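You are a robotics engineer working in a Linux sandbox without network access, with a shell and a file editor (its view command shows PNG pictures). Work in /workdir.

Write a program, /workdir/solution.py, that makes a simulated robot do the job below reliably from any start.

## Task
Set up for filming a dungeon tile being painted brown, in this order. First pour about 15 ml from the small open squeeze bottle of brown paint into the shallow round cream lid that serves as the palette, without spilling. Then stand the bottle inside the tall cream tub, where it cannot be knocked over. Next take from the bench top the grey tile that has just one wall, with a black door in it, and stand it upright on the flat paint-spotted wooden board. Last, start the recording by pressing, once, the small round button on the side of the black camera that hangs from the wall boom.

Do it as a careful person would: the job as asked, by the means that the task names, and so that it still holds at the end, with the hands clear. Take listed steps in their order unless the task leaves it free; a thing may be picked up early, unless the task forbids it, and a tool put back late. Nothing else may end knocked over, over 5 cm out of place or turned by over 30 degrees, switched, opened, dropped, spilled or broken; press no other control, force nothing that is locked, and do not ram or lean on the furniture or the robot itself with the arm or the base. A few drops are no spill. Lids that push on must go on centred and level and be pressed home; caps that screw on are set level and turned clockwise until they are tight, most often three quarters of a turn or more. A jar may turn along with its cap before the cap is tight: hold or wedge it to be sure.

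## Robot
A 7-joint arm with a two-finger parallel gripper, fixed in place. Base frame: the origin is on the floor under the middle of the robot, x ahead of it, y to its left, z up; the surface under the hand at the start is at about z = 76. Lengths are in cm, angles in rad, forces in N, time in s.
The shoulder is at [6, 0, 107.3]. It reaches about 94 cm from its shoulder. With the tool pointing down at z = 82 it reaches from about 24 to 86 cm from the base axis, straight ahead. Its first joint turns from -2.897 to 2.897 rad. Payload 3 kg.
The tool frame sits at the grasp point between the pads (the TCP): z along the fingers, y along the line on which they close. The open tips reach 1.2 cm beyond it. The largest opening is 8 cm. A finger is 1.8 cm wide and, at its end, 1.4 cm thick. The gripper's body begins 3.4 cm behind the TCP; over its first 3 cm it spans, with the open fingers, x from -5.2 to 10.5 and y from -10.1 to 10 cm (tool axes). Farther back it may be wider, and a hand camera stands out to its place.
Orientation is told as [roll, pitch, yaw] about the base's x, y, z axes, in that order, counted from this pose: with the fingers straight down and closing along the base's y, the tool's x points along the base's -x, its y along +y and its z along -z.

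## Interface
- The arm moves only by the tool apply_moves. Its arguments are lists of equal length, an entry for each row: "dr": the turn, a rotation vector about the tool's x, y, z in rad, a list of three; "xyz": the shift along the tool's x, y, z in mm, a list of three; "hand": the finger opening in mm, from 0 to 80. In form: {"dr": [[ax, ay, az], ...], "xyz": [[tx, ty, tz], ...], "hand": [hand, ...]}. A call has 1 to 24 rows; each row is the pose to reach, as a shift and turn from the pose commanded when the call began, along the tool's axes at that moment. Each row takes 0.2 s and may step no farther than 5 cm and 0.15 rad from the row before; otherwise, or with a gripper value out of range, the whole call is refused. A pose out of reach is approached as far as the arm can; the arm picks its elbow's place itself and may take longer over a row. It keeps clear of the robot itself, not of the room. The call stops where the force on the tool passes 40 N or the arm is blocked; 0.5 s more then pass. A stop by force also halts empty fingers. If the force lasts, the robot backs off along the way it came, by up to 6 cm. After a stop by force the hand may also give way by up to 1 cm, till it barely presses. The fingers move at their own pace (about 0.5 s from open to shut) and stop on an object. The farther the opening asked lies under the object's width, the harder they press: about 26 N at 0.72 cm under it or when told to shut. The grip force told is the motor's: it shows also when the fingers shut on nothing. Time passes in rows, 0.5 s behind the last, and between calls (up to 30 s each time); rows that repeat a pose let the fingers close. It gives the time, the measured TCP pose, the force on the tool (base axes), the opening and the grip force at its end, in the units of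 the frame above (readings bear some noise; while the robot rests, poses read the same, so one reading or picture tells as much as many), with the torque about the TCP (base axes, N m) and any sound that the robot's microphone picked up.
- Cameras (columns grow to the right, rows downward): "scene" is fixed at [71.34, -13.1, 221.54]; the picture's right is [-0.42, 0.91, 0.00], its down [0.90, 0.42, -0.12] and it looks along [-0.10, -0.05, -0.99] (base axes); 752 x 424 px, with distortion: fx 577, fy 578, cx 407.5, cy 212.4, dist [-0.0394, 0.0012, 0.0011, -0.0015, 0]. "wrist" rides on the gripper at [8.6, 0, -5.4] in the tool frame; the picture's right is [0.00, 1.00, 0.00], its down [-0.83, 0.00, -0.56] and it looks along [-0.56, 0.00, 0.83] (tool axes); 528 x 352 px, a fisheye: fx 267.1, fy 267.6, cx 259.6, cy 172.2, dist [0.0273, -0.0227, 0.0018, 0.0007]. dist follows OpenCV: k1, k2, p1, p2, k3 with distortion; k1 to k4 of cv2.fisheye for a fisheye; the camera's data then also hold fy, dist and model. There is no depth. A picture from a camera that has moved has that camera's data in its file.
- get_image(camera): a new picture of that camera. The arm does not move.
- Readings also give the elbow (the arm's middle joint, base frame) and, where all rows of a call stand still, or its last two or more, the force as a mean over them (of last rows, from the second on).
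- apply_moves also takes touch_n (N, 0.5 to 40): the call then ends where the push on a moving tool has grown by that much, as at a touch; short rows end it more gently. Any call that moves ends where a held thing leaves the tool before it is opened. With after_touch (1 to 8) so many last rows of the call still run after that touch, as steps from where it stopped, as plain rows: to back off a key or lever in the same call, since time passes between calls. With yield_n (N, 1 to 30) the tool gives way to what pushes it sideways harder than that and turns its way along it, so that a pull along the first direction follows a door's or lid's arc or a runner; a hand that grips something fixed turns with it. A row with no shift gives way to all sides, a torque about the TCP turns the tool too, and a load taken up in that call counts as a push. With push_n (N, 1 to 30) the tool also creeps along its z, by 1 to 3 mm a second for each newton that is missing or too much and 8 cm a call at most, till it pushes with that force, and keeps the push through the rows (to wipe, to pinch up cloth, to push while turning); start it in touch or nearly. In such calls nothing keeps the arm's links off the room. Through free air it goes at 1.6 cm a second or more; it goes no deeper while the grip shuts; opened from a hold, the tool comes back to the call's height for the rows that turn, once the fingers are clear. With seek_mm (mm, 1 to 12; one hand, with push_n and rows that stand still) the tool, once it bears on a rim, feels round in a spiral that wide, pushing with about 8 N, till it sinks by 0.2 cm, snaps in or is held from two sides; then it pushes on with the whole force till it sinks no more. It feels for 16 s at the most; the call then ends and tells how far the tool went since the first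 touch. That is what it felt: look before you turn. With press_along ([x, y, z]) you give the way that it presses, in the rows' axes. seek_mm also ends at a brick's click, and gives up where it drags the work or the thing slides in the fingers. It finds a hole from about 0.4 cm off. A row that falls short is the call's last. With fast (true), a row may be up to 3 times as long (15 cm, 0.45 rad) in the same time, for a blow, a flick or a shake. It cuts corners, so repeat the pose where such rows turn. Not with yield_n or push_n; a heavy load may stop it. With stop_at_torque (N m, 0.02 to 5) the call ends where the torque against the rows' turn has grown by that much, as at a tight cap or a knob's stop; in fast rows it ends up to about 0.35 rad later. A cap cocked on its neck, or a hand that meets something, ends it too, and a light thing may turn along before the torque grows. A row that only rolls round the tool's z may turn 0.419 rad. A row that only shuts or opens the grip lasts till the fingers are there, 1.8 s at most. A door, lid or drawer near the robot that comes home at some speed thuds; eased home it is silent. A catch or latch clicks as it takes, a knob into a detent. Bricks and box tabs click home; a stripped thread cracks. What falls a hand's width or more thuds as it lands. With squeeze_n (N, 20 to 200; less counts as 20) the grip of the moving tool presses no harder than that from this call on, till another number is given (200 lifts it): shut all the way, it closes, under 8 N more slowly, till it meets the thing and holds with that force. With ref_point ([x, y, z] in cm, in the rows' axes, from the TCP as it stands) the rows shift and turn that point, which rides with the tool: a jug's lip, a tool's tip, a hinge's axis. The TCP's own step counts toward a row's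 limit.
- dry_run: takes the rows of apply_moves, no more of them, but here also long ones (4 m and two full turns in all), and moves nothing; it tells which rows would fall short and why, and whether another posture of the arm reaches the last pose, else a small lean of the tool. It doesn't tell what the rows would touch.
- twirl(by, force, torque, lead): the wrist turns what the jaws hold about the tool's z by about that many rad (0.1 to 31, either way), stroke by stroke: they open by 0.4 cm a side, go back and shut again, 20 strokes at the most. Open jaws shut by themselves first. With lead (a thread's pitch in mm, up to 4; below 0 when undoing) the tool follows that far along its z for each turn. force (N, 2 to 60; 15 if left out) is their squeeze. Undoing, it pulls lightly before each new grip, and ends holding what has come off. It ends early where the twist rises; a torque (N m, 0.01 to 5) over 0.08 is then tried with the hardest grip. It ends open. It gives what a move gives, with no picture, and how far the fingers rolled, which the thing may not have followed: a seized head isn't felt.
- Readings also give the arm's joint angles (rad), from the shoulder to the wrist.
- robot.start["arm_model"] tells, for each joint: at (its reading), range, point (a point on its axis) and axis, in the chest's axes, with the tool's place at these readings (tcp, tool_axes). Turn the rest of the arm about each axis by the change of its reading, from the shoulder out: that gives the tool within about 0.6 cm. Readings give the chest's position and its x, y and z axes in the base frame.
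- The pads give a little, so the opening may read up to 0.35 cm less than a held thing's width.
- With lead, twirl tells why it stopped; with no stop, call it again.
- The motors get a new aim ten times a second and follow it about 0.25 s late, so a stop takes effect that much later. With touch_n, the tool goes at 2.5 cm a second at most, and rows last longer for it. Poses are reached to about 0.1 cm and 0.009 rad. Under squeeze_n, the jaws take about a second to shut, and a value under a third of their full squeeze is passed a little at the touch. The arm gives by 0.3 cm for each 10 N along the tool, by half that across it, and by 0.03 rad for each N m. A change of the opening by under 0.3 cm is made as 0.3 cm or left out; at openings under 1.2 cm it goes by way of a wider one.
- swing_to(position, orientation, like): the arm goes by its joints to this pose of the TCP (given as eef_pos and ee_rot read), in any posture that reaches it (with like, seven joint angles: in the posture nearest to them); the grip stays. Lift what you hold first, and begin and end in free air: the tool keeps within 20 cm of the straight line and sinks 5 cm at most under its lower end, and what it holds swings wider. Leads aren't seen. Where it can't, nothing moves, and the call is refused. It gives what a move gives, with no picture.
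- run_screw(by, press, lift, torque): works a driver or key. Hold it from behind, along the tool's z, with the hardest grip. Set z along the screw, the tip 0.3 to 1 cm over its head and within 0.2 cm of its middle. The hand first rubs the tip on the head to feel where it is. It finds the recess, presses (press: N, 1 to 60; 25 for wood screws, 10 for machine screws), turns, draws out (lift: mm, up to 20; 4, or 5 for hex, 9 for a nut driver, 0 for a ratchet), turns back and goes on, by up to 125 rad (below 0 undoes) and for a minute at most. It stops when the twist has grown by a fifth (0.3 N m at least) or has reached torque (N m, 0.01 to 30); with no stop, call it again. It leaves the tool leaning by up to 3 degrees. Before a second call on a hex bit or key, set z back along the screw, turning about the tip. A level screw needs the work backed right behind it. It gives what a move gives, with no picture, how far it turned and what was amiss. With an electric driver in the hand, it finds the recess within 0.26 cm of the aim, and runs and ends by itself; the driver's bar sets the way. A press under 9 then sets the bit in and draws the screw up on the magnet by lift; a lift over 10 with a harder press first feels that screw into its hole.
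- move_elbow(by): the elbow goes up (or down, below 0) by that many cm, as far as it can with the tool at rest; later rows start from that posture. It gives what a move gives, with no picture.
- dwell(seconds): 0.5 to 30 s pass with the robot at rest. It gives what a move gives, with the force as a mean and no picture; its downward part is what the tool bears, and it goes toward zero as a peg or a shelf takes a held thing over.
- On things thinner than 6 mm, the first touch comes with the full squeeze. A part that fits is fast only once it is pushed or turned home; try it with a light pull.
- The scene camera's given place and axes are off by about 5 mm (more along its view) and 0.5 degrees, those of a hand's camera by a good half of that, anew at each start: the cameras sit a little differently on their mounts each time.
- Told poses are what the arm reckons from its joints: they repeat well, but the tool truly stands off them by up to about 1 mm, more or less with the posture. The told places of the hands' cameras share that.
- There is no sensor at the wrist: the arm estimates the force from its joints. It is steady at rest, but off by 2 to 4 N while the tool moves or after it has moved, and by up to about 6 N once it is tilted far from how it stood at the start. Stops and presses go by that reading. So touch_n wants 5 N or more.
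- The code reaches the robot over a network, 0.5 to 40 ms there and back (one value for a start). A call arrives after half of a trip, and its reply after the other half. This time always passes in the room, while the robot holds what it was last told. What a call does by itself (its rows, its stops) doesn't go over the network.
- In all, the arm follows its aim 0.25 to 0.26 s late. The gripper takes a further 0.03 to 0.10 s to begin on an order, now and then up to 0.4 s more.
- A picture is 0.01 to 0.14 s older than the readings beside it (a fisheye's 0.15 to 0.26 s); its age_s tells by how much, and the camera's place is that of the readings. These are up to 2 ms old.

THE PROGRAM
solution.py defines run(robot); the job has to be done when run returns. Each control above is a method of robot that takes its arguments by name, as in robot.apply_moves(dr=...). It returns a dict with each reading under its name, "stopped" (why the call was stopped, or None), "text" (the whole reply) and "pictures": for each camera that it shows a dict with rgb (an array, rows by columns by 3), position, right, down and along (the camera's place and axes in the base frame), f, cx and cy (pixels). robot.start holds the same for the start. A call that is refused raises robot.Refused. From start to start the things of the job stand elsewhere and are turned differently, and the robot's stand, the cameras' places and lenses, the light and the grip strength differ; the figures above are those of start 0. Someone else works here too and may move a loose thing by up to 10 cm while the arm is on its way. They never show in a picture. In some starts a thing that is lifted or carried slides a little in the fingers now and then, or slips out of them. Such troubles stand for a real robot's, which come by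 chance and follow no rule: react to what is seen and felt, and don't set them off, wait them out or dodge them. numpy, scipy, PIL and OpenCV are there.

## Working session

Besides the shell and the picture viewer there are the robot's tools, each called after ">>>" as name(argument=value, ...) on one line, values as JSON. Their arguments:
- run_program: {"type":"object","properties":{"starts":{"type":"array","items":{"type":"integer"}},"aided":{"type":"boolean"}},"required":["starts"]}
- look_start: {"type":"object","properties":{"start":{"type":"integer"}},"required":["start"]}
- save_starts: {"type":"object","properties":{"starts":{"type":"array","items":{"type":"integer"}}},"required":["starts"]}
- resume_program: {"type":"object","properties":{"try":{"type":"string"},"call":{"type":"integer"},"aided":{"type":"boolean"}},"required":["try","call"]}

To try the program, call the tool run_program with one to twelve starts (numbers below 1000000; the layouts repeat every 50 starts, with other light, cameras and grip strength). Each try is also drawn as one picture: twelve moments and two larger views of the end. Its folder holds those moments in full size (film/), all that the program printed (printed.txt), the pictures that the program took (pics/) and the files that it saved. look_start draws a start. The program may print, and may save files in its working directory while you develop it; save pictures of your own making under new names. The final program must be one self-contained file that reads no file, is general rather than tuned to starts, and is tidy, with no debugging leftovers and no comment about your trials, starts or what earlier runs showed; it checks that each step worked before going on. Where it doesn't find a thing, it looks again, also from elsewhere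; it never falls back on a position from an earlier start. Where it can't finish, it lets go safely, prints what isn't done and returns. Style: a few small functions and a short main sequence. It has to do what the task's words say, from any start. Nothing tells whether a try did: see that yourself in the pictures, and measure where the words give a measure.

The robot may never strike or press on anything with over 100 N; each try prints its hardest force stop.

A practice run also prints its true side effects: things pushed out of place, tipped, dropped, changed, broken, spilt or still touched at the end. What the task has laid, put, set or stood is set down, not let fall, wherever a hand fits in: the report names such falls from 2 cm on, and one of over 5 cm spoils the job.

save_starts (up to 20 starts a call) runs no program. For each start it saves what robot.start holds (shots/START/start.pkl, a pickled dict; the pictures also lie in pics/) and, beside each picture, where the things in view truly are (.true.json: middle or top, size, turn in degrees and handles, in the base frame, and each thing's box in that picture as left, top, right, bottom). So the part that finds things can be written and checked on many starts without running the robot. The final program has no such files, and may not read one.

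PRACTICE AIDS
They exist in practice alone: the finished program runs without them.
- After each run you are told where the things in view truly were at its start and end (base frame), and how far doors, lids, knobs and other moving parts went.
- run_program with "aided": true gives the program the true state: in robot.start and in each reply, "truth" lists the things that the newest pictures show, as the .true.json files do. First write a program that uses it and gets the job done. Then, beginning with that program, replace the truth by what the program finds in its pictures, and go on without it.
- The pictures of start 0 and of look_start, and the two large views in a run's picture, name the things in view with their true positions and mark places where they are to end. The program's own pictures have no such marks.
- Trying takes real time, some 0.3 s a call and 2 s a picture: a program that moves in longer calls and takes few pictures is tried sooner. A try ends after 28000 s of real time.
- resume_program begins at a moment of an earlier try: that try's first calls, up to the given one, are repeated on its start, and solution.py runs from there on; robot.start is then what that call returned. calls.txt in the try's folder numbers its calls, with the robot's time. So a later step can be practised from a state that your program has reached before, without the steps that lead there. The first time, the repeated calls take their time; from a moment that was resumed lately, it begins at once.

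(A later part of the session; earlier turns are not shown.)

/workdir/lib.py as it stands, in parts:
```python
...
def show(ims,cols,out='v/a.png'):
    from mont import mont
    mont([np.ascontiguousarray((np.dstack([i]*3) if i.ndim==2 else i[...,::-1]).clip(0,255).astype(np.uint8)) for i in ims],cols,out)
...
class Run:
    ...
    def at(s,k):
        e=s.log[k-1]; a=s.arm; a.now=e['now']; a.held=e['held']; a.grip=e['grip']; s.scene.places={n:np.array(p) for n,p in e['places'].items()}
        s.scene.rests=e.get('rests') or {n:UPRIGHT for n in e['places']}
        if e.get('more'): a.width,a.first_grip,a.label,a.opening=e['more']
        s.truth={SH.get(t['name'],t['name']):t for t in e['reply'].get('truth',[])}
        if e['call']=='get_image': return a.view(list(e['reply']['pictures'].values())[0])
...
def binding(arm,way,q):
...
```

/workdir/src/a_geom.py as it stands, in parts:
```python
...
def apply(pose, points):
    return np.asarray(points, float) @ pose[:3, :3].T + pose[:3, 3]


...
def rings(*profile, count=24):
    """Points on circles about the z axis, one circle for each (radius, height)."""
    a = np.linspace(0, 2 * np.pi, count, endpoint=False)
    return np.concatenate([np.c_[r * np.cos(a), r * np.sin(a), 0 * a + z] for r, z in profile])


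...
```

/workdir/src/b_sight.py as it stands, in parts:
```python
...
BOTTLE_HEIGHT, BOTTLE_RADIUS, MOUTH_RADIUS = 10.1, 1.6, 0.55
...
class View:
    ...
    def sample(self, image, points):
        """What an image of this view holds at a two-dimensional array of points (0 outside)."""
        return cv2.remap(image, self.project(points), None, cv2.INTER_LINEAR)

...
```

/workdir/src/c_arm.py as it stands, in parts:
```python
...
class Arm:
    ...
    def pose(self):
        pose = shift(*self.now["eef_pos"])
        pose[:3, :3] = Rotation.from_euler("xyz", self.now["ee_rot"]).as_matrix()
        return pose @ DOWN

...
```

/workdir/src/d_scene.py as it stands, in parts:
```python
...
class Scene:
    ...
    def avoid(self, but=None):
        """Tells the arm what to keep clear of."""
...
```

>>> run_program(starts=[8,11,13,14,15,16], aided=true)

```text
start 8: the program ran to its end; ended at 459 s after 220 calls; force stops 0; side effects: none; picture: runs/034_start8/film.png
truly, at the start (base frame, cm): earth stone paint bottle middle [41.5, 51.3, 81.1], turned -77.0 degrees; palette lid middle [50.9, 9.8, 76.9], turned -22.0 degrees; cream mixing tub middle [66.0, 57.8, 80.0], turned 34.0 degrees; single doorway tile middle [19.9, 44.1, 78.9], turned -14.0 degrees; drying board middle [30.6, 25.8, 76.3], turned 35.0 degrees; overhead camera middle [55.6, 21.6, 102.7], turned to -35.0 degrees (shut -35.0, open 35.0)
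truly, at the end (base frame, cm): earth stone paint bottle middle [66.0, 57.6, 81.5], turned -152.0 degrees; palette lid middle [50.9, 9.8, 76.9], turned -22.0 degrees; cream mixing tub middle [66.0, 57.8, 80.0], turned 34.0 degrees; single doorway tile middle [30.5, 26.0, 79.5], turned -40.0 degrees; drying board middle [30.6, 25.8, 76.3], turned 35.0 degrees; overhead camera middle [55.6, 21.6, 102.7], turned to -35.0 degrees (shut -35.0, open 35.0); earth stone paint bottle cap middle [46.0, 53.0, 77.9], turned -45.0 degrees; corner doorway tile middle [64.1, 22.8, 78.9], turned -155.0 degrees
truly, parts that move: overhead camera turns from -35 (shut) to 35 (open) degrees: -35 at the start, -35 to -35 on the way, -35 at the end; overhead camera record key slides from 0 (shut) to 2 (open) mm: -0 at the start, -0 to -0 on the way, -0 at the end; tripod camera shutter key slides from 0 (shut) to 2 (open) mm: -0 at the start, -0 to -0 on the way, -0 at the end; tripod camera record key slides from 0 (shut) to 2 (open) mm: -0 at the start, -0 to -0 on the way, -0 at the end
follow [-0.1  0.1 19.2] | SLID bottle 32 [ 0.8  0.  -0.6 12.8] | follow [-0.1  0.  10.9] | SLID bottle 35 [ 0.4  0.  -0.3  7.8] | follow [-0.1  0.1 -0.1] | SLID bottle 38 [-0.  -0.1 -0.1  0.3] | follow [-0.  -0.  10.9] | (86.1) | SLID bottle 43 [ 0.4  0.1 -0.4  8.2] | follow [-0.2  0.1  5.5] | ml 22.7 | follow [ 0.1 -0.1  1.7] | SLID bottle 54 [-0.1  0.1  0.2  1.8] | lost tile [ 0.02  0.38 -0.01] 0.09 | found tile [14.2 13.  78.6] up [ 0.8  0.  -0.6] | lost tile [ 0.65 -0.62 -0.11] 0.01 | found tile [13.1 11.9 78.6] up [ 0.8  0.  -0.6] | lost tile [0.15 0.03 0.  ] 0.01 | found tile [ 4.7 14.4 78.6] up [ 0.8  0.  -0.6] | lost tile [ 1.05 -0.18 -0.07] 0.00 | found tile [30.5 25.7 76. ] up [0. 0. 1.]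 | TROUBLE the tile doesn't stay in its place | lost tile [-0.05  0.62 -0.13] 0.10 | found tile [ 9.9  9.5 78.6] up [-1.  0.  0.] | tight | tight | tight | TROUBLE no clear way for the arm | tight | tight | lost tile [-1.15 -0.4   0.02] 0.03 | TROUBLE the tile isn't to be found | tight | tight | lost tile [-1.3  -0.3   0.03] 0.03 | found tile [30.4 25.9 76. ] up [0. 0. 1.] | tight | tight | lost tile [-1.25  0.8  -0.11] 0.06 | found tile [30.5 25.9 76. ] up [0. 0. 1.] | tight | tight | tight | EXC Trouble('no clear way for the arm') attempt>move_tile>take>reach>go | cpu 227

start 11: the program ran to its end; ended at 473 s after 242 calls; force stops 0; side effects: none; picture: runs/034_start11/film.png
truly, at the start (base frame, cm): earth stone paint bottle middle [58.0, 19.2, 81.1], turned -11.0 degrees; palette lid middle [60.7, 7.6, 76.9], turned -58.0 degrees; cream mixing tub middle [73.3, 55.8, 80.0], turned 47.0 degrees; single doorway tile middle [53.5, 56.6, 78.9], turned 4.0 degrees; drying board middle [59.6, 35.6, 76.3], turned -89.0 degrees; overhead camera record key middle [61.8, 17.8, 103.5], slid to -0.0 (shut 0.0, open 0.2); overhead camera middle [62.7, 14.6, 102.7], turned to -35.0 degrees (shut -35.0, open 35.0)
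truly, at the end (base frame, cm): earth stone paint bottle middle [73.6, 55.9, 81.5], turned 53.0 degrees; palette lid middle [60.7, 7.6, 76.9], turned -58.0 degrees; cream mixing tub middle [73.3, 55.8, 80.0], turned 47.0 degrees; single doorway tile middle [59.8, 35.4, 79.5], turned -29.0 degrees; drying board middle [59.6, 35.6, 76.3], turned -89.0 degrees; overhead camera middle [62.7, 14.6, 102.7], turned to -35.0 degrees (shut -35.0, open 35.0); rinse water cup middle [78.2, 30.7, 81.0], turned -45.0 degrees; corner doorway tile middle [71.2, 15.8, 78.9], turned -155.0 degrees; castle grey paint bottle cap middle [87.7, 3.5, 87.5], turned -105.0 degrees; paper towel on the roll middle [102.5, 15.3, 89.8], its own corners [[110.0, 10.9, 76.0], [110.2, 11.4, 103.4], [103.2, 23.5, 103.5], [103.4, 23.4, 76.0]], 3% lying open; clear mixing cup middle [93.5, 53.0, 83.8], turned -45.0 degrees; gold paint bottle middle [85.7, 61.5, 86.4], turned -9.0 degrees; clear mixing cup middle [93.5, 53.0, 82.4], turned -45.0 degrees; earth stone paint bottle cap middle [53.0, 46.0, 77.9], turned -45.0 degrees; clear mixing cup middle [93.5, 53.0, 81.0], turned -45.0 degrees; fine paint brush middle [77.6, 5.5, 76.3], turned 131.0 degrees
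truly, parts that move: overhead camera record key slides from 0 (shut) to 2 (open) mm: -0 at the start, -0 to -0 on the way, -0 at the end; overhead camera turns from -35 (shut) to 35 (open) degrees: -35 at the start, -35 to -35 on the way, -35 at the end; camera boom turns from -12 (shut) to 75 (open) degrees: -12 at the start, -12 to -12 on the way, -12 at the end; tripod camera shutter key slides from 0 (shut) to 2 (open) mm: -0 at the start, -0 to -0 on the way, -0 at the end
lost bottle [ 0.1  -0.05  0.  ] 0.33 | found bottle [58.1 19.1 76. ] up [0. 0. 1.] | follow [-0.   0.1 -1.2] | follow [-0.   0.2  0.9] | (86.2) | follow [-0.   0.1 -1. ] | ml 10.5 | follow [0.  0.2 2.5] | (87.8) | follow [-0.1  0.2 -0.2] | ml 16.2 | follow [0.  0.  2.3] | follow [-0.   0.1  0.3] | lost tile [ 0.22  0.05 -0.08] 0.08 | found tile [59.9 35.1 76. ] up [0. 0. 1.] | lost tile [ 0.08  0.05 -0.04] 0.09 | found tile [59.9 35.1 76. ] up [0. 0. 1.] | lost tile [0.75 0.45 0.  ] 0.25 | found tile [58.7 35.9 78.6] up [0. 1. 0.] | lost tile [ 1.02 -1.45  0.22] 0.21 | found tile [62.2 37.9 78.6] up [-1.  0.  0.] | TROUBLE the tile doesn't stay in its place | tight | tight | lost tile [0.45 0.65 0.05] 0.08 | found tile [62.3 38.  78.6] up [-1.  0.  0.] | tight | tight | lost tile [-0.87 -0.15  0.06] 0.17 | found tile [59.8 35.2 76. ] up [0. 0. 1.] | lost tile [1.22 0.3  0.01] 0.05 | found tile [78.4 30.5 78.6] up [-1.  0.  0.] | tight | tight | tight | TROUBLE no clear way for the arm | tight | tight | tight | TROUBLE no clear way for the arm | tight | tight | tight | EXC Trouble('no clear way for the arm') attempt>move_tile>take>reach>go | cpu 186

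start 13: the program ran to its end; ended at 525 s after 295 calls; force stops 0; side effects: none; picture: runs/034_start13/film.png
truly, at the start (base frame, cm): earth stone paint bottle middle [82.0, 26.5, 81.1], turned 33.0 degrees; palette lid middle [68.7, 1.7, 76.9], turned 30.0 degrees; cream mixing tub middle [68.1, 43.5, 80.0], turned -55.0 degrees; single doorway tile middle [48.4, 42.1, 78.9], turned -132.0 degrees; drying board middle [52.1, 17.0, 76.3], turned 128.0 degrees; overhead camera middle [73.3, 4.0, 102.7], turned to -35.0 degrees (shut -35.0, open 35.0)
truly, at the end (base frame, cm): earth stone paint bottle middle [68.1, 43.7, 81.5], turned 106.0 degrees; palette lid middle [68.7, 1.7, 76.9], turned 30.0 degrees; cream mixing tub middle [68.1, 43.5, 80.0], turned -55.0 degrees; single doorway tile middle [52.1, 17.0, 79.5], turned -158.0 degrees; drying board middle [52.1, 17.0, 76.3], turned 128.0 degrees; overhead camera middle [73.3, 4.0, 102.7], turned to -33.3 degrees (shut -35.0, open 35.0); earth stone paint bottle cap middle [63.6, 35.4, 77.9], turned -45.0 degrees
truly, parts that move: overhead camera turns from -35 (shut) to 35 (open) degrees: -35 at the start, -35 to -33.2 on the way, -33.3 at the end; overhead camera record key slides from 0 (shut) to 2 (open) mm: -0 at the start, -0 to -0 on the way, -0 at the end; camera boom turns from -12 (shut) to 75 (open) degrees: -12 at the start, -12 to -12 on the way, -12 at the end; tripod camera shutter key slides from 0 (shut) to 2 (open) mm: -0 at the start, -0 to -0 on the way, -0 at the end; tripod camera record key slides from 0 (shut) to 2 (open) mm: -0 at the start, -0 to -0 on the way, -0 at the end
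STOP 30 pour_portion stopped in row 9: the arm was blocked; the commanded pose is now the measur | TROUBLE the arm was stopped: stopped in row 9: the arm was blocked; th | tight | STOP 52 pour_portion stopped in row 9: the arm was blocked; the commanded pose is now the measur | STOP 53 pour_portion stopped in row 2: the arm was blocked; the commanded pose is now the measur | TROUBLE the arm was stopped: stopped in row 2: the arm was blocked; th | tight | (86.2) | ml 10.6 | (87.5) | ml 14.3 | follow [ 0.  -0.1  3.2] | follow [-0.1 -0.  -1. ] | lost tile [-1.05  1.    0.09] 0.07 | TROUBLE the tile isn't to be found | lost tile [-0.33  0.6   0.15] 0.07 | TROUBLE the tile isn't to be found | lost tile [ 0.73 -1.1   0.12] 0.05 | found tile [51.8 17.  76. ] up [0. 0. 1.] | lost tile [ 0.8   0.15 -0.09] 0.07 | found tile [51.8 17.1 76. ] up [0. 0. 1.] | lost tile [-0.3  -0.05  0.05] 0.08 | TROUBLE the tile isn't to be found | lost tile [ 0.5  -0.3   0.08] 0.06 | found tile [51.8 17.1 76. ] up [0. 0. 1.] | lost tile [ 0.75 -0.28  0.01] 0.07 | found tile [51.8 17.  76. ] up [0. 0. 1.] | lost tile [ 0.   -0.05 -0.05] 0.07 | EXC Trouble("the tile isn't to be found") attempt>move_tile>take>reach>confirm>search | cpu 188

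start 14: the program ran to its end; ended at 414 s after 185 calls; force stops 0; side effects: none; picture: runs/034_start14/film.png
truly, at the start (base frame, cm): earth stone paint bottle middle [40.4, 61.0, 81.1], turned 172.0 degrees; palette lid middle [49.1, 54.1, 76.9], turned -105.0 degrees; cream mixing tub middle [43.4, 76.0, 80.0], turned 52.0 degrees; single doorway tile middle [3.8, 55.0, 78.9], turned -108.0 degrees; drying board middle [27.0, 42.6, 76.3], turned -13.0 degrees
truly, at the end (base frame, cm): earth stone paint bottle middle [43.3, 76.0, 81.5], turned 142.0 degrees; palette lid middle [49.1, 54.1, 76.9], turned -105.0 degrees; cream mixing tub middle [43.4, 76.0, 80.0], turned 52.0 degrees; single doorway tile middle [27.6, 42.5, 79.5], turned -163.0 degrees; drying board middle [27.0, 42.6, 76.3], turned -13.0 degrees; overhead camera middle [54.0, 54.6, 102.7], turned to -35.0 degrees (shut -35.0, open 35.0); rinse water cup middle [53.6, 77.0, 81.0], turned 0.0 degrees; corner doorway tile middle [59.2, 61.5, 78.9], turned -110.0 degrees; fine paint brush middle [71.0, 58.8, 76.3], turned 176.0 degrees; castle grey paint bottle cap middle [79.5, 64.5, 87.5], turned -60.0 degrees; earth stone paint bottle cap middle [25.0, 70.0, 77.9], turned 0.0 degrees; castle grey paint bottle middle [79.5, 64.5, 81.2], turned -60.0 degrees; used paper towel middle [71.0, 42.5, 76.4], its own corners [[67.1, 51.8, 76.9], [64.5, 35.2, 76.0], [75.1, 33.3, 76.4], [77.6, 49.8, 76.3]], 100% lying open; paper towel on the roll middle [81.7, 83.3, 89.8], its own corners [[90.1, 85.5, 76.0], [89.8, 86.0, 103.4], [76.3, 89.6, 103.5], [76.5, 89.7, 76.0]], 3% lying open; paper towel roll middle [82.4, 86.9, 90.1], turned 0.0 degrees; clear mixing cup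 middle [48.6, 103.6, 83.8], turned 0.0 degrees
truly, parts that move: overhead camera turns from -35 (shut) to 35 (open) degrees: -35 at the start, -35 to -35 on the way, -35 at the end; tripod camera record key slides from 0 (shut) to 2 (open) mm: -0 at the start, -0 to -0 on the way, -0 at the end; tripod camera shutter key slides from 0 (shut) to 2 (open) mm: -0 at the start, -0 to -0 on the way, -0 at the end; camera boom turns from -12 (shut) to 75 (open) degrees: -12 at the start, -12 to -12 on the way, -12 at the end; centre unit sixth drawer slides from 0 (shut) to 110 (open) mm: 0 at the start, 0 to 0 on the way, 0 at the end
follow [-0.   0.1 -1.1] | (86.0) | ml 10.4 | follow [0.1 0.2 0.2] | (87.8) | ml 15.6 | follow [-0.1  0.  -1.8] | MOVED single doorway tile [ 3.8 55.  78.9]->[ 7.6 50.5 78.9] tilt 0 call 74 | lost tile [ 0.75 -0.67  0.  ] 0.01 | MOVED single doorway tile [ 7.6 50.5 78.9]->[ 8.9 48.9 78.9] tilt 0 call 76 | found tile [ 8.8 48.9 76. ] up [0. 0. 1.] | STOP 92 take stopped in row 5: the held thing left the tool; the commanded pose is now t | TROUBLE the tile slipped out of the fingers | found tile [ 9.3 47.2 76. ] up [0. 0. 1.] | lost tile [-0.27 -0.15  0.09] 0.06 | found tile [68.9 44.  78.6] up [ 0.8  0.  -0.6] | lost tile [ 1.8   0.7  -0.06] 0.22 | found tile [70.7 35.6 78.6] up [ 0.8  0.  -0.6] | lost tile [-0.13  0.17  0.02] 0.10 | found tile [59.5 61.2 76. ] up [0. 0. 1.] | TROUBLE the tile doesn't stand on the board | tight | tight | tight | TROUBLE no clear way for the arm | tight | tight | tight | EXC Trouble('no clear way for the arm') attempt>move_tile>take>reach>go | cpu 190

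start 15: the program ran to its end; ended at 345 s after 145 calls; force stops 0; side effects: none; picture: runs/034_start15/film.png
truly, at the start (base frame, cm): earth stone paint bottle middle [36.1, 72.4, 81.1], turned 39.0 degrees; palette lid middle [34.0, 23.7, 76.9], turned -65.0 degrees; cream mixing tub middle [57.2, 68.0, 80.0], turned 27.0 degrees; single doorway tile middle [17.6, 75.3, 78.9], turned -140.0 degrees; drying board middle [18.3, 56.5, 76.3], turned 93.0 degrees
truly, at the end (base frame, cm): earth stone paint bottle middle [57.4, 68.0, 81.5], turned -12.0 degrees; palette lid middle [34.0, 23.7, 76.9], turned -65.0 degrees; cream mixing tub middle [57.2, 68.0, 80.0], turned 27.0 degrees; single doorway tile middle [18.1, 56.4, 79.5], turned -132.0 degrees; drying board middle [18.3, 56.5, 76.3], turned 93.0 degrees; overhead camera middle [41.4, 35.8, 102.7], turned to -35.0 degrees (shut -35.0, open 35.0); used paper towel middle [45.0, 15.2, 76.4], its own corners [[48.7, 24.6, 76.9], [35.1, 14.7, 76.0], [41.3, 5.8, 76.4], [54.7, 15.7, 76.3]], 100% lying open; corner doorway tile middle [50.0, 37.0, 78.9], turned -155.0 degrees
truly, parts that move: overhead camera turns from -35 (shut) to 35 (open) degrees: -35 at the start, -35 to -35 on the way, -35 at the end; overhead camera record key slides from 0 (shut) to 2 (open) mm: -0 at the start, -0 to -0 on the way, -0 at the end; spare toggle switch turns from -20 (shut) to 20 (open) degrees: -20 at the start, -20 to -20 on the way, -20 at the end; centre unit first drawer slides from 0 (shut) to 110 (open) mm: -0 at the start, -0 to -0 on the way, -0 at the end; centre unit second drawer slides from 0 (shut) to 110 (open) mm: 0 at the start, 0 to 0 on the way, 0 at the end
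(85.6) | follow [ 0.  -0.1  2.2] | ml 8.4 | SLID bottle 45 [ 0.1 -0.   0.1  1.6] | follow [-0.1 -0.1  1. ] | (88.8) | ml 16.7 | follow [ 0.   0.  -0.3] | lost tile [-0.18 -0.8  -0.01] 0.05 | found tile [ 0.5 25.9 78.6] up [-1.  0.  0.] | lost tile [ 0.9   1.7  -0.13] 0.00 | found tile [ 1.9 15.9 78.6] up [-1.  0.  0.] | lost tile [ 0.75  0.6  -0.02] 0.00 | found tile [ 4.1 11.5 78.6] up [-1.  0.  0.] | lost tile [ 0.6  -1.52  0.09] 0.02 | found tile [ 9.6 15.4 78.6] up [ 0.8  0.  -0.6] | TROUBLE the tile doesn't stay in its place | EXC IndexError('too many indices for array: array is 1-dimensional, but 4 were indexed') attempt>move_tile>take>reach>go>plan | cpu 168

start 16: the program ran to its end; ended at 310 s after 137 calls; force stops 0; side effects: none; picture: runs/034_start16/film.png
truly, at the start (base frame, cm): earth stone paint bottle middle [45.3, 31.3, 81.1], turned -49.0 degrees; palette lid middle [69.7, 1.1, 76.9], turned -45.0 degrees; cream mixing tub middle [84.6, 34.2, 80.0], turned 112.0 degrees; single doorway tile middle [62.4, 9.4, 78.9], turned -139.0 degrees; drying board middle [76.2, 22.1, 76.3], turned 141.0 degrees; overhead camera middle [76.8, 7.5, 102.7], turned to -35.0 degrees (shut -35.0, open 35.0)
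truly, at the end (base frame, cm): earth stone paint bottle middle [84.6, 34.1, 81.5], turned -115.0 degrees; palette lid middle [69.7, 1.1, 76.9], turned -45.0 degrees; cream mixing tub middle [84.6, 34.2, 80.0], turned 112.0 degrees; single doorway tile middle [76.3, 22.3, 79.5], turned -129.0 degrees; drying board middle [76.2, 22.1, 76.3], turned 141.0 degrees; rinse water cup middle [92.3, 23.6, 81.0], turned -45.0 degrees; corner doorway tile middle [85.3, 8.7, 78.9], turned -155.0 degrees; overhead camera middle [76.8, 7.5, 102.7], turned to -35.0 degrees (shut -35.0, open 35.0); fine paint brush middle [91.8, -1.6, 76.3], turned 131.0 degrees; earth stone paint bottle cap middle [67.2, 38.9, 77.9], turned -45.0 degrees; castle grey paint bottle cap middle [101.8, -3.5, 87.5], turned -105.0 degrees; castle grey paint bottle middle [101.8, -3.5, 81.2], turned -105.0 degrees; clear mixing cup middle [107.6, 46.0, 83.8], turned -45.0 degrees; clear mixing cup middle [107.6, 46.0, 82.4], turned -45.0 degrees; clear mixing cup middle [107.6, 46.0, 81.0], turned -45.0 degrees; paper towel on the roll middle [116.7, 8.2, 89.8], its own corners [[124.1, 3.8, 76.0], [124.3, 4.4, 103.4], [117.3, 16.5, 103.5], [117.5, 16.4, 76.0]], 3% lying open
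truly, parts that move: overhead camera turns from -35 (shut) to 35 (open) degrees: -35 at the start, -35 to -35 on the way, -35 at the end; tripod camera shutter key slides from 0 (shut) to 2 (open) mm: -0 at the start, -0 to -0 on the way, -0 at the end; centre unit first drawer slides from 0 (shut) to 110 (open) mm: -0 at the start, -0 to -0 on the way, -0 at the end; camera boom turns from -12 (shut) to 75 (open) degrees: -12 at the start, -12 to -12 on the way, -12 at the end
(85.9) | ml 7.0 | (89.3) | SLID bottle 53 [-0.2 -0.1  0.3 -3.9] | follow [-0.1  0.1  4.8] | ml 14.5 | SLID bottle 59 [-0.1  0.1 -0.  -0.1] | lost tile [ 0.1  -0.02  0.06] 0.08 | found tile [75.9 22.4 76. ] up [0. 0. 1.] | lost tile [-0.3  -0.8  -0.08] 0.11 | found tile [90.1 22.4 78.6] up [-1.  0.  0.] | lost tile [-0.58  1.1   0.  ] 0.13 | found tile [91.8 23.5 78.6] up [-1.  0.  0.] | lost tile [0.5  0.02 0.02] 0.14 | found tile [94.8 25.5 78.6] up [-1.  0.  0.] | TROUBLE the tile doesn't stay in its place | tight | tight | tight | TROUBLE no clear way for the arm | tight | tight | tight | TROUBLE no clear way for the arm | tight | tight | tight | EXC Trouble('no clear way for the arm') attempt>move_tile>take>reach>go | cpu 137
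```

```bash
cd /workdir && export OMP_NUM_THREADS=1 OPENBLAS_NUM_THREADS=1 && grep -E "^(slide|inhand)" runs/034_start8/notes.txt | head -20 | paste - - ; python - <<'E'
from lib import *
SIDE = np.array([rings((BOTTLE_RADIUS, z), count=240)[70:171] for z in np.arange(8, -0.6, -0.04)])
I=[]
for f in '034_start8,034_start11,034_start14,034_start15'.split(','):
    r=Run(f); ks=[k for k in r.pics if r.log[k-1]['held']=='bottle' and r.log[k-1]['reply']['pictures'].get('wrist') is not None]
    k0=max(k for k in r.pics if k<ks[0]); G=r.log[ks[0]-1]['more'][1]
    for k in [k0]+ks[:7]:
        v=r.at(k); im=v.sample(v.rgb,apply(r.arm.pose@np.linalg.inv(G),SIDE)); im=cv2.resize((im*1.5).clip(0,255),(100,320)); im[:,[10,90]]=255,0,255; I.append(im)
show(I,16)
r=Run('034_start13')
for k in (30,52,53):
    r.at(k); r.scene.avoid('lid'); print(r.arm.now['text'].split('\n')[-1][:150],r.arm.joints,r.arm.now['force'],binding(r.arm,[r.arm.pose],r.arm.joints),r.scene.places['camera']*(1,1,57.3))
E
```

```text
inhand 30 [-0.08  0.01 -0.04  0.14]	slide [-0.08  0.07 19.2 ] -0.32
inhand 32 [ 0.8   0.05 -0.58  1.6 ]	slide [-1.000e-01  1.000e-02  1.087e+01] -0.31
inhand 35 [ 0.41  0.03 -0.34  0.98]	slide [-0.12  0.08 -0.12] -0.36
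inhand 38 [-0.02 -0.06 -0.07  0.03]	slide [-0.05 -0.   10.95] -0.34
inhand 43 [ 0.38  0.06 -0.35  1.03]	slide [-0.16  0.05  5.46] -0.32
inhand 52 [ 0.09  0.12 -0.17  0.73]	slide [ 0.06 -0.07  1.73] -0.53
inhand 54 [-0.11  0.1   0.21  0.23]	slide [ 0.04 -0.06  1.69] -0.54
inhand 72 [-0.53  0.06 -0.01 -0.04]	
stopped in row 9: the arm was blocked; the commanded pose is now the measured one [-0.183  0.644  0.087  1.88   0.956  0.881 -0.101] [0.6, -1.3, -0.7] (np.float64(0.7), 'step', 0, 'ball', 9, [70.0, 2.0, 27.0]) [ 74.4631957    4.10992338 326.48320334]
stopped in row 9: the arm was blocked; the commanded pose is now the measured one [-0.11   0.634  0.005  1.881  0.995  0.899 -0.124] [-0.6, -1.6, 0.5] (np.float64(0.6), 'step', 0, 'ball', 9, [70.0, 2.0, 27.0]) [ 74.4631957    4.10992338 326.48320334]
stopped in row 2: the arm was blocked; the commanded pose is now the measured one [-0.112  0.637  0.007  1.878  0.997  0.906 -0.122] [-0.2, -1.2, -1.5] (np.float64(0.6), 'step', 0, 'ball', 9, [70.0, 2.0, 27.0]) [ 74.4631957    4.10992338 326.48320334]
```

View /workdir/v/a.png

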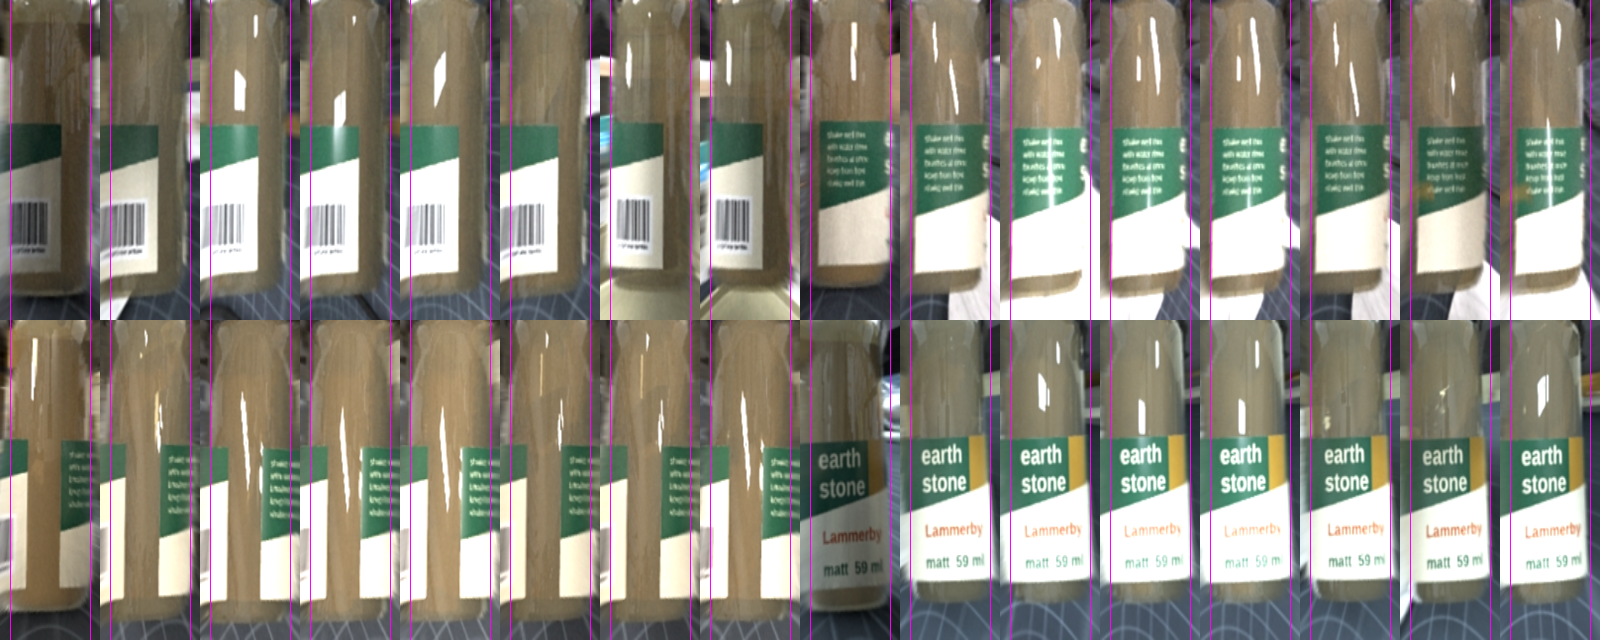

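```bash
cd /workdir && ls && wc -l src/*.py && cat src/a_geom.py src/a_note.py
```

```text
__pycache__
base.py
dev_log.py
dev_restore.py
dev_world.py
ex1.py
ex10.py
ex11.py
ex2.py
ex3.py
ex4.py
ex5.py
ex6.py
ex7.py
ex8.py
ex9.py
kin.py
lib.py
lst.py
m1.py
m2.py
m3.py
m4.py
m5.py
m6.py
m7.py
mk.sh
mont.py
o1.txt
o2.txt
par.sh
pics
runs
rv.py
shots
solution.py
src
src_v1
start0
t1.py
t10.py
t11.py
t12.py
t13.py
t14.py
t15.py
t16.py
t17.py
t18.py
t19.py
t2.py
t20.py
t21.py
t22.py
t23.py
t24.py
t25.py
t3.py
t4.py
t5.py
t6.py
t7.py
t8.py
t9.py
truth.py
v
vis.py
which.txt
   80 src/a_geom.py
   12 src/a_note.py
  274 src/b_sight.py
  309 src/c_arm.py
  177 src/d_scene.py
  310 src/e_job.py
 1162 total
"""Pour paint into the palette lid, stand the bottle in the tub, put the doorway
tile on the board and press the record button of the hanging camera.

Lengths are in cm, angles in rad; poses are 4 x 4 matrices in the base frame."""
from itertools import product

import cv2
import numpy as np
from scipy.ndimage import binary_erosion
from scipy.optimize import minimize
from scipy.spatial import cKDTree
from scipy.spatial.transform import Rotation

BENCH = 76.0
DEG = np.pi / 180
DOWN = np.diag([-1.0, 1.0, -1.0, 1.0])
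UPRIGHT = np.eye(4)
HEADINGS = np.arange(0, 360, 15) * DEG
RANDOM = np.random.default_rng(0)


class Trouble(Exception):
    """A step can't be done."""


# ---------------------------------------------------------------- geometry

def shift(x=0.0, y=0.0, z=0.0):
    pose = np.eye(4)
    pose[:3, 3] = x, y, z
    return pose


def turn(axis, angle):
    pose = np.eye(4)
    i, j = {"x": (1, 2), "y": (2, 0), "z": (0, 1)}[axis]
    pose[i, i] = pose[j, j] = np.cos(angle)
    pose[j, i], pose[i, j] = np.sin(angle), -np.sin(angle)
    return pose


def standing(place):
    """The pose of a thing that stands on the bench at place = (x, y, yaw)."""
    return shift(place[0], place[1], BENCH) @ turn("z", place[2])


def leaning(heading, lean):
    """The tool, turned from straight down until its fingers lean toward heading."""
    return turn("z", heading) @ turn("y", -lean) @ DOWN


def apply(pose, points):
    return np.asarray(points, float) @ pose[:3, :3].T + pose[:3, 3]


def between(a, b, count):
    """Poses on the straight way from a (left out) to b."""
    part = np.linspace(0, 1, count + 1)[1:, None]
    spin = Rotation.from_matrix(a[:3, :3].T @ b[:3, :3]).as_rotvec()
    poses = np.tile(np.eye(4), (count, 1, 1))
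    poses[:, :3, :3] = a[:3, :3] @ Rotation.from_rotvec(part * spin).as_matrix()
    poses[:, :3, 3] = a[:3, 3] + part * (b[:3, 3] - a[:3, 3])
    return poses


def apart(a, b):
    """Distance and angle between two poses."""
    cos = (np.trace(a[:3, :3].T @ b[:3, :3]) - 1) / 2
    return np.linalg.norm(a[:3, 3] - b[:3, 3]), np.arccos(np.clip(cos, -1, 1))


def rings(*profile, count=24):
    """Points on circles about the z axis, one circle for each (radius, height)."""
    a = np.linspace(0, 2 * np.pi, count, endpoint=False)
    return np.concatenate([np.c_[r * np.cos(a), r * np.sin(a), 0 * a + z] for r, z in profile])


def box(xs, ys, zs):
    return np.array(list(product(xs, ys, zs)), float)



NOTES, BRIEF = [], []


def note(*words):
    NOTES.append(" ".join(map(str, words)))


def brief(text):
    note(text)
    BRIEF.append(text)
```

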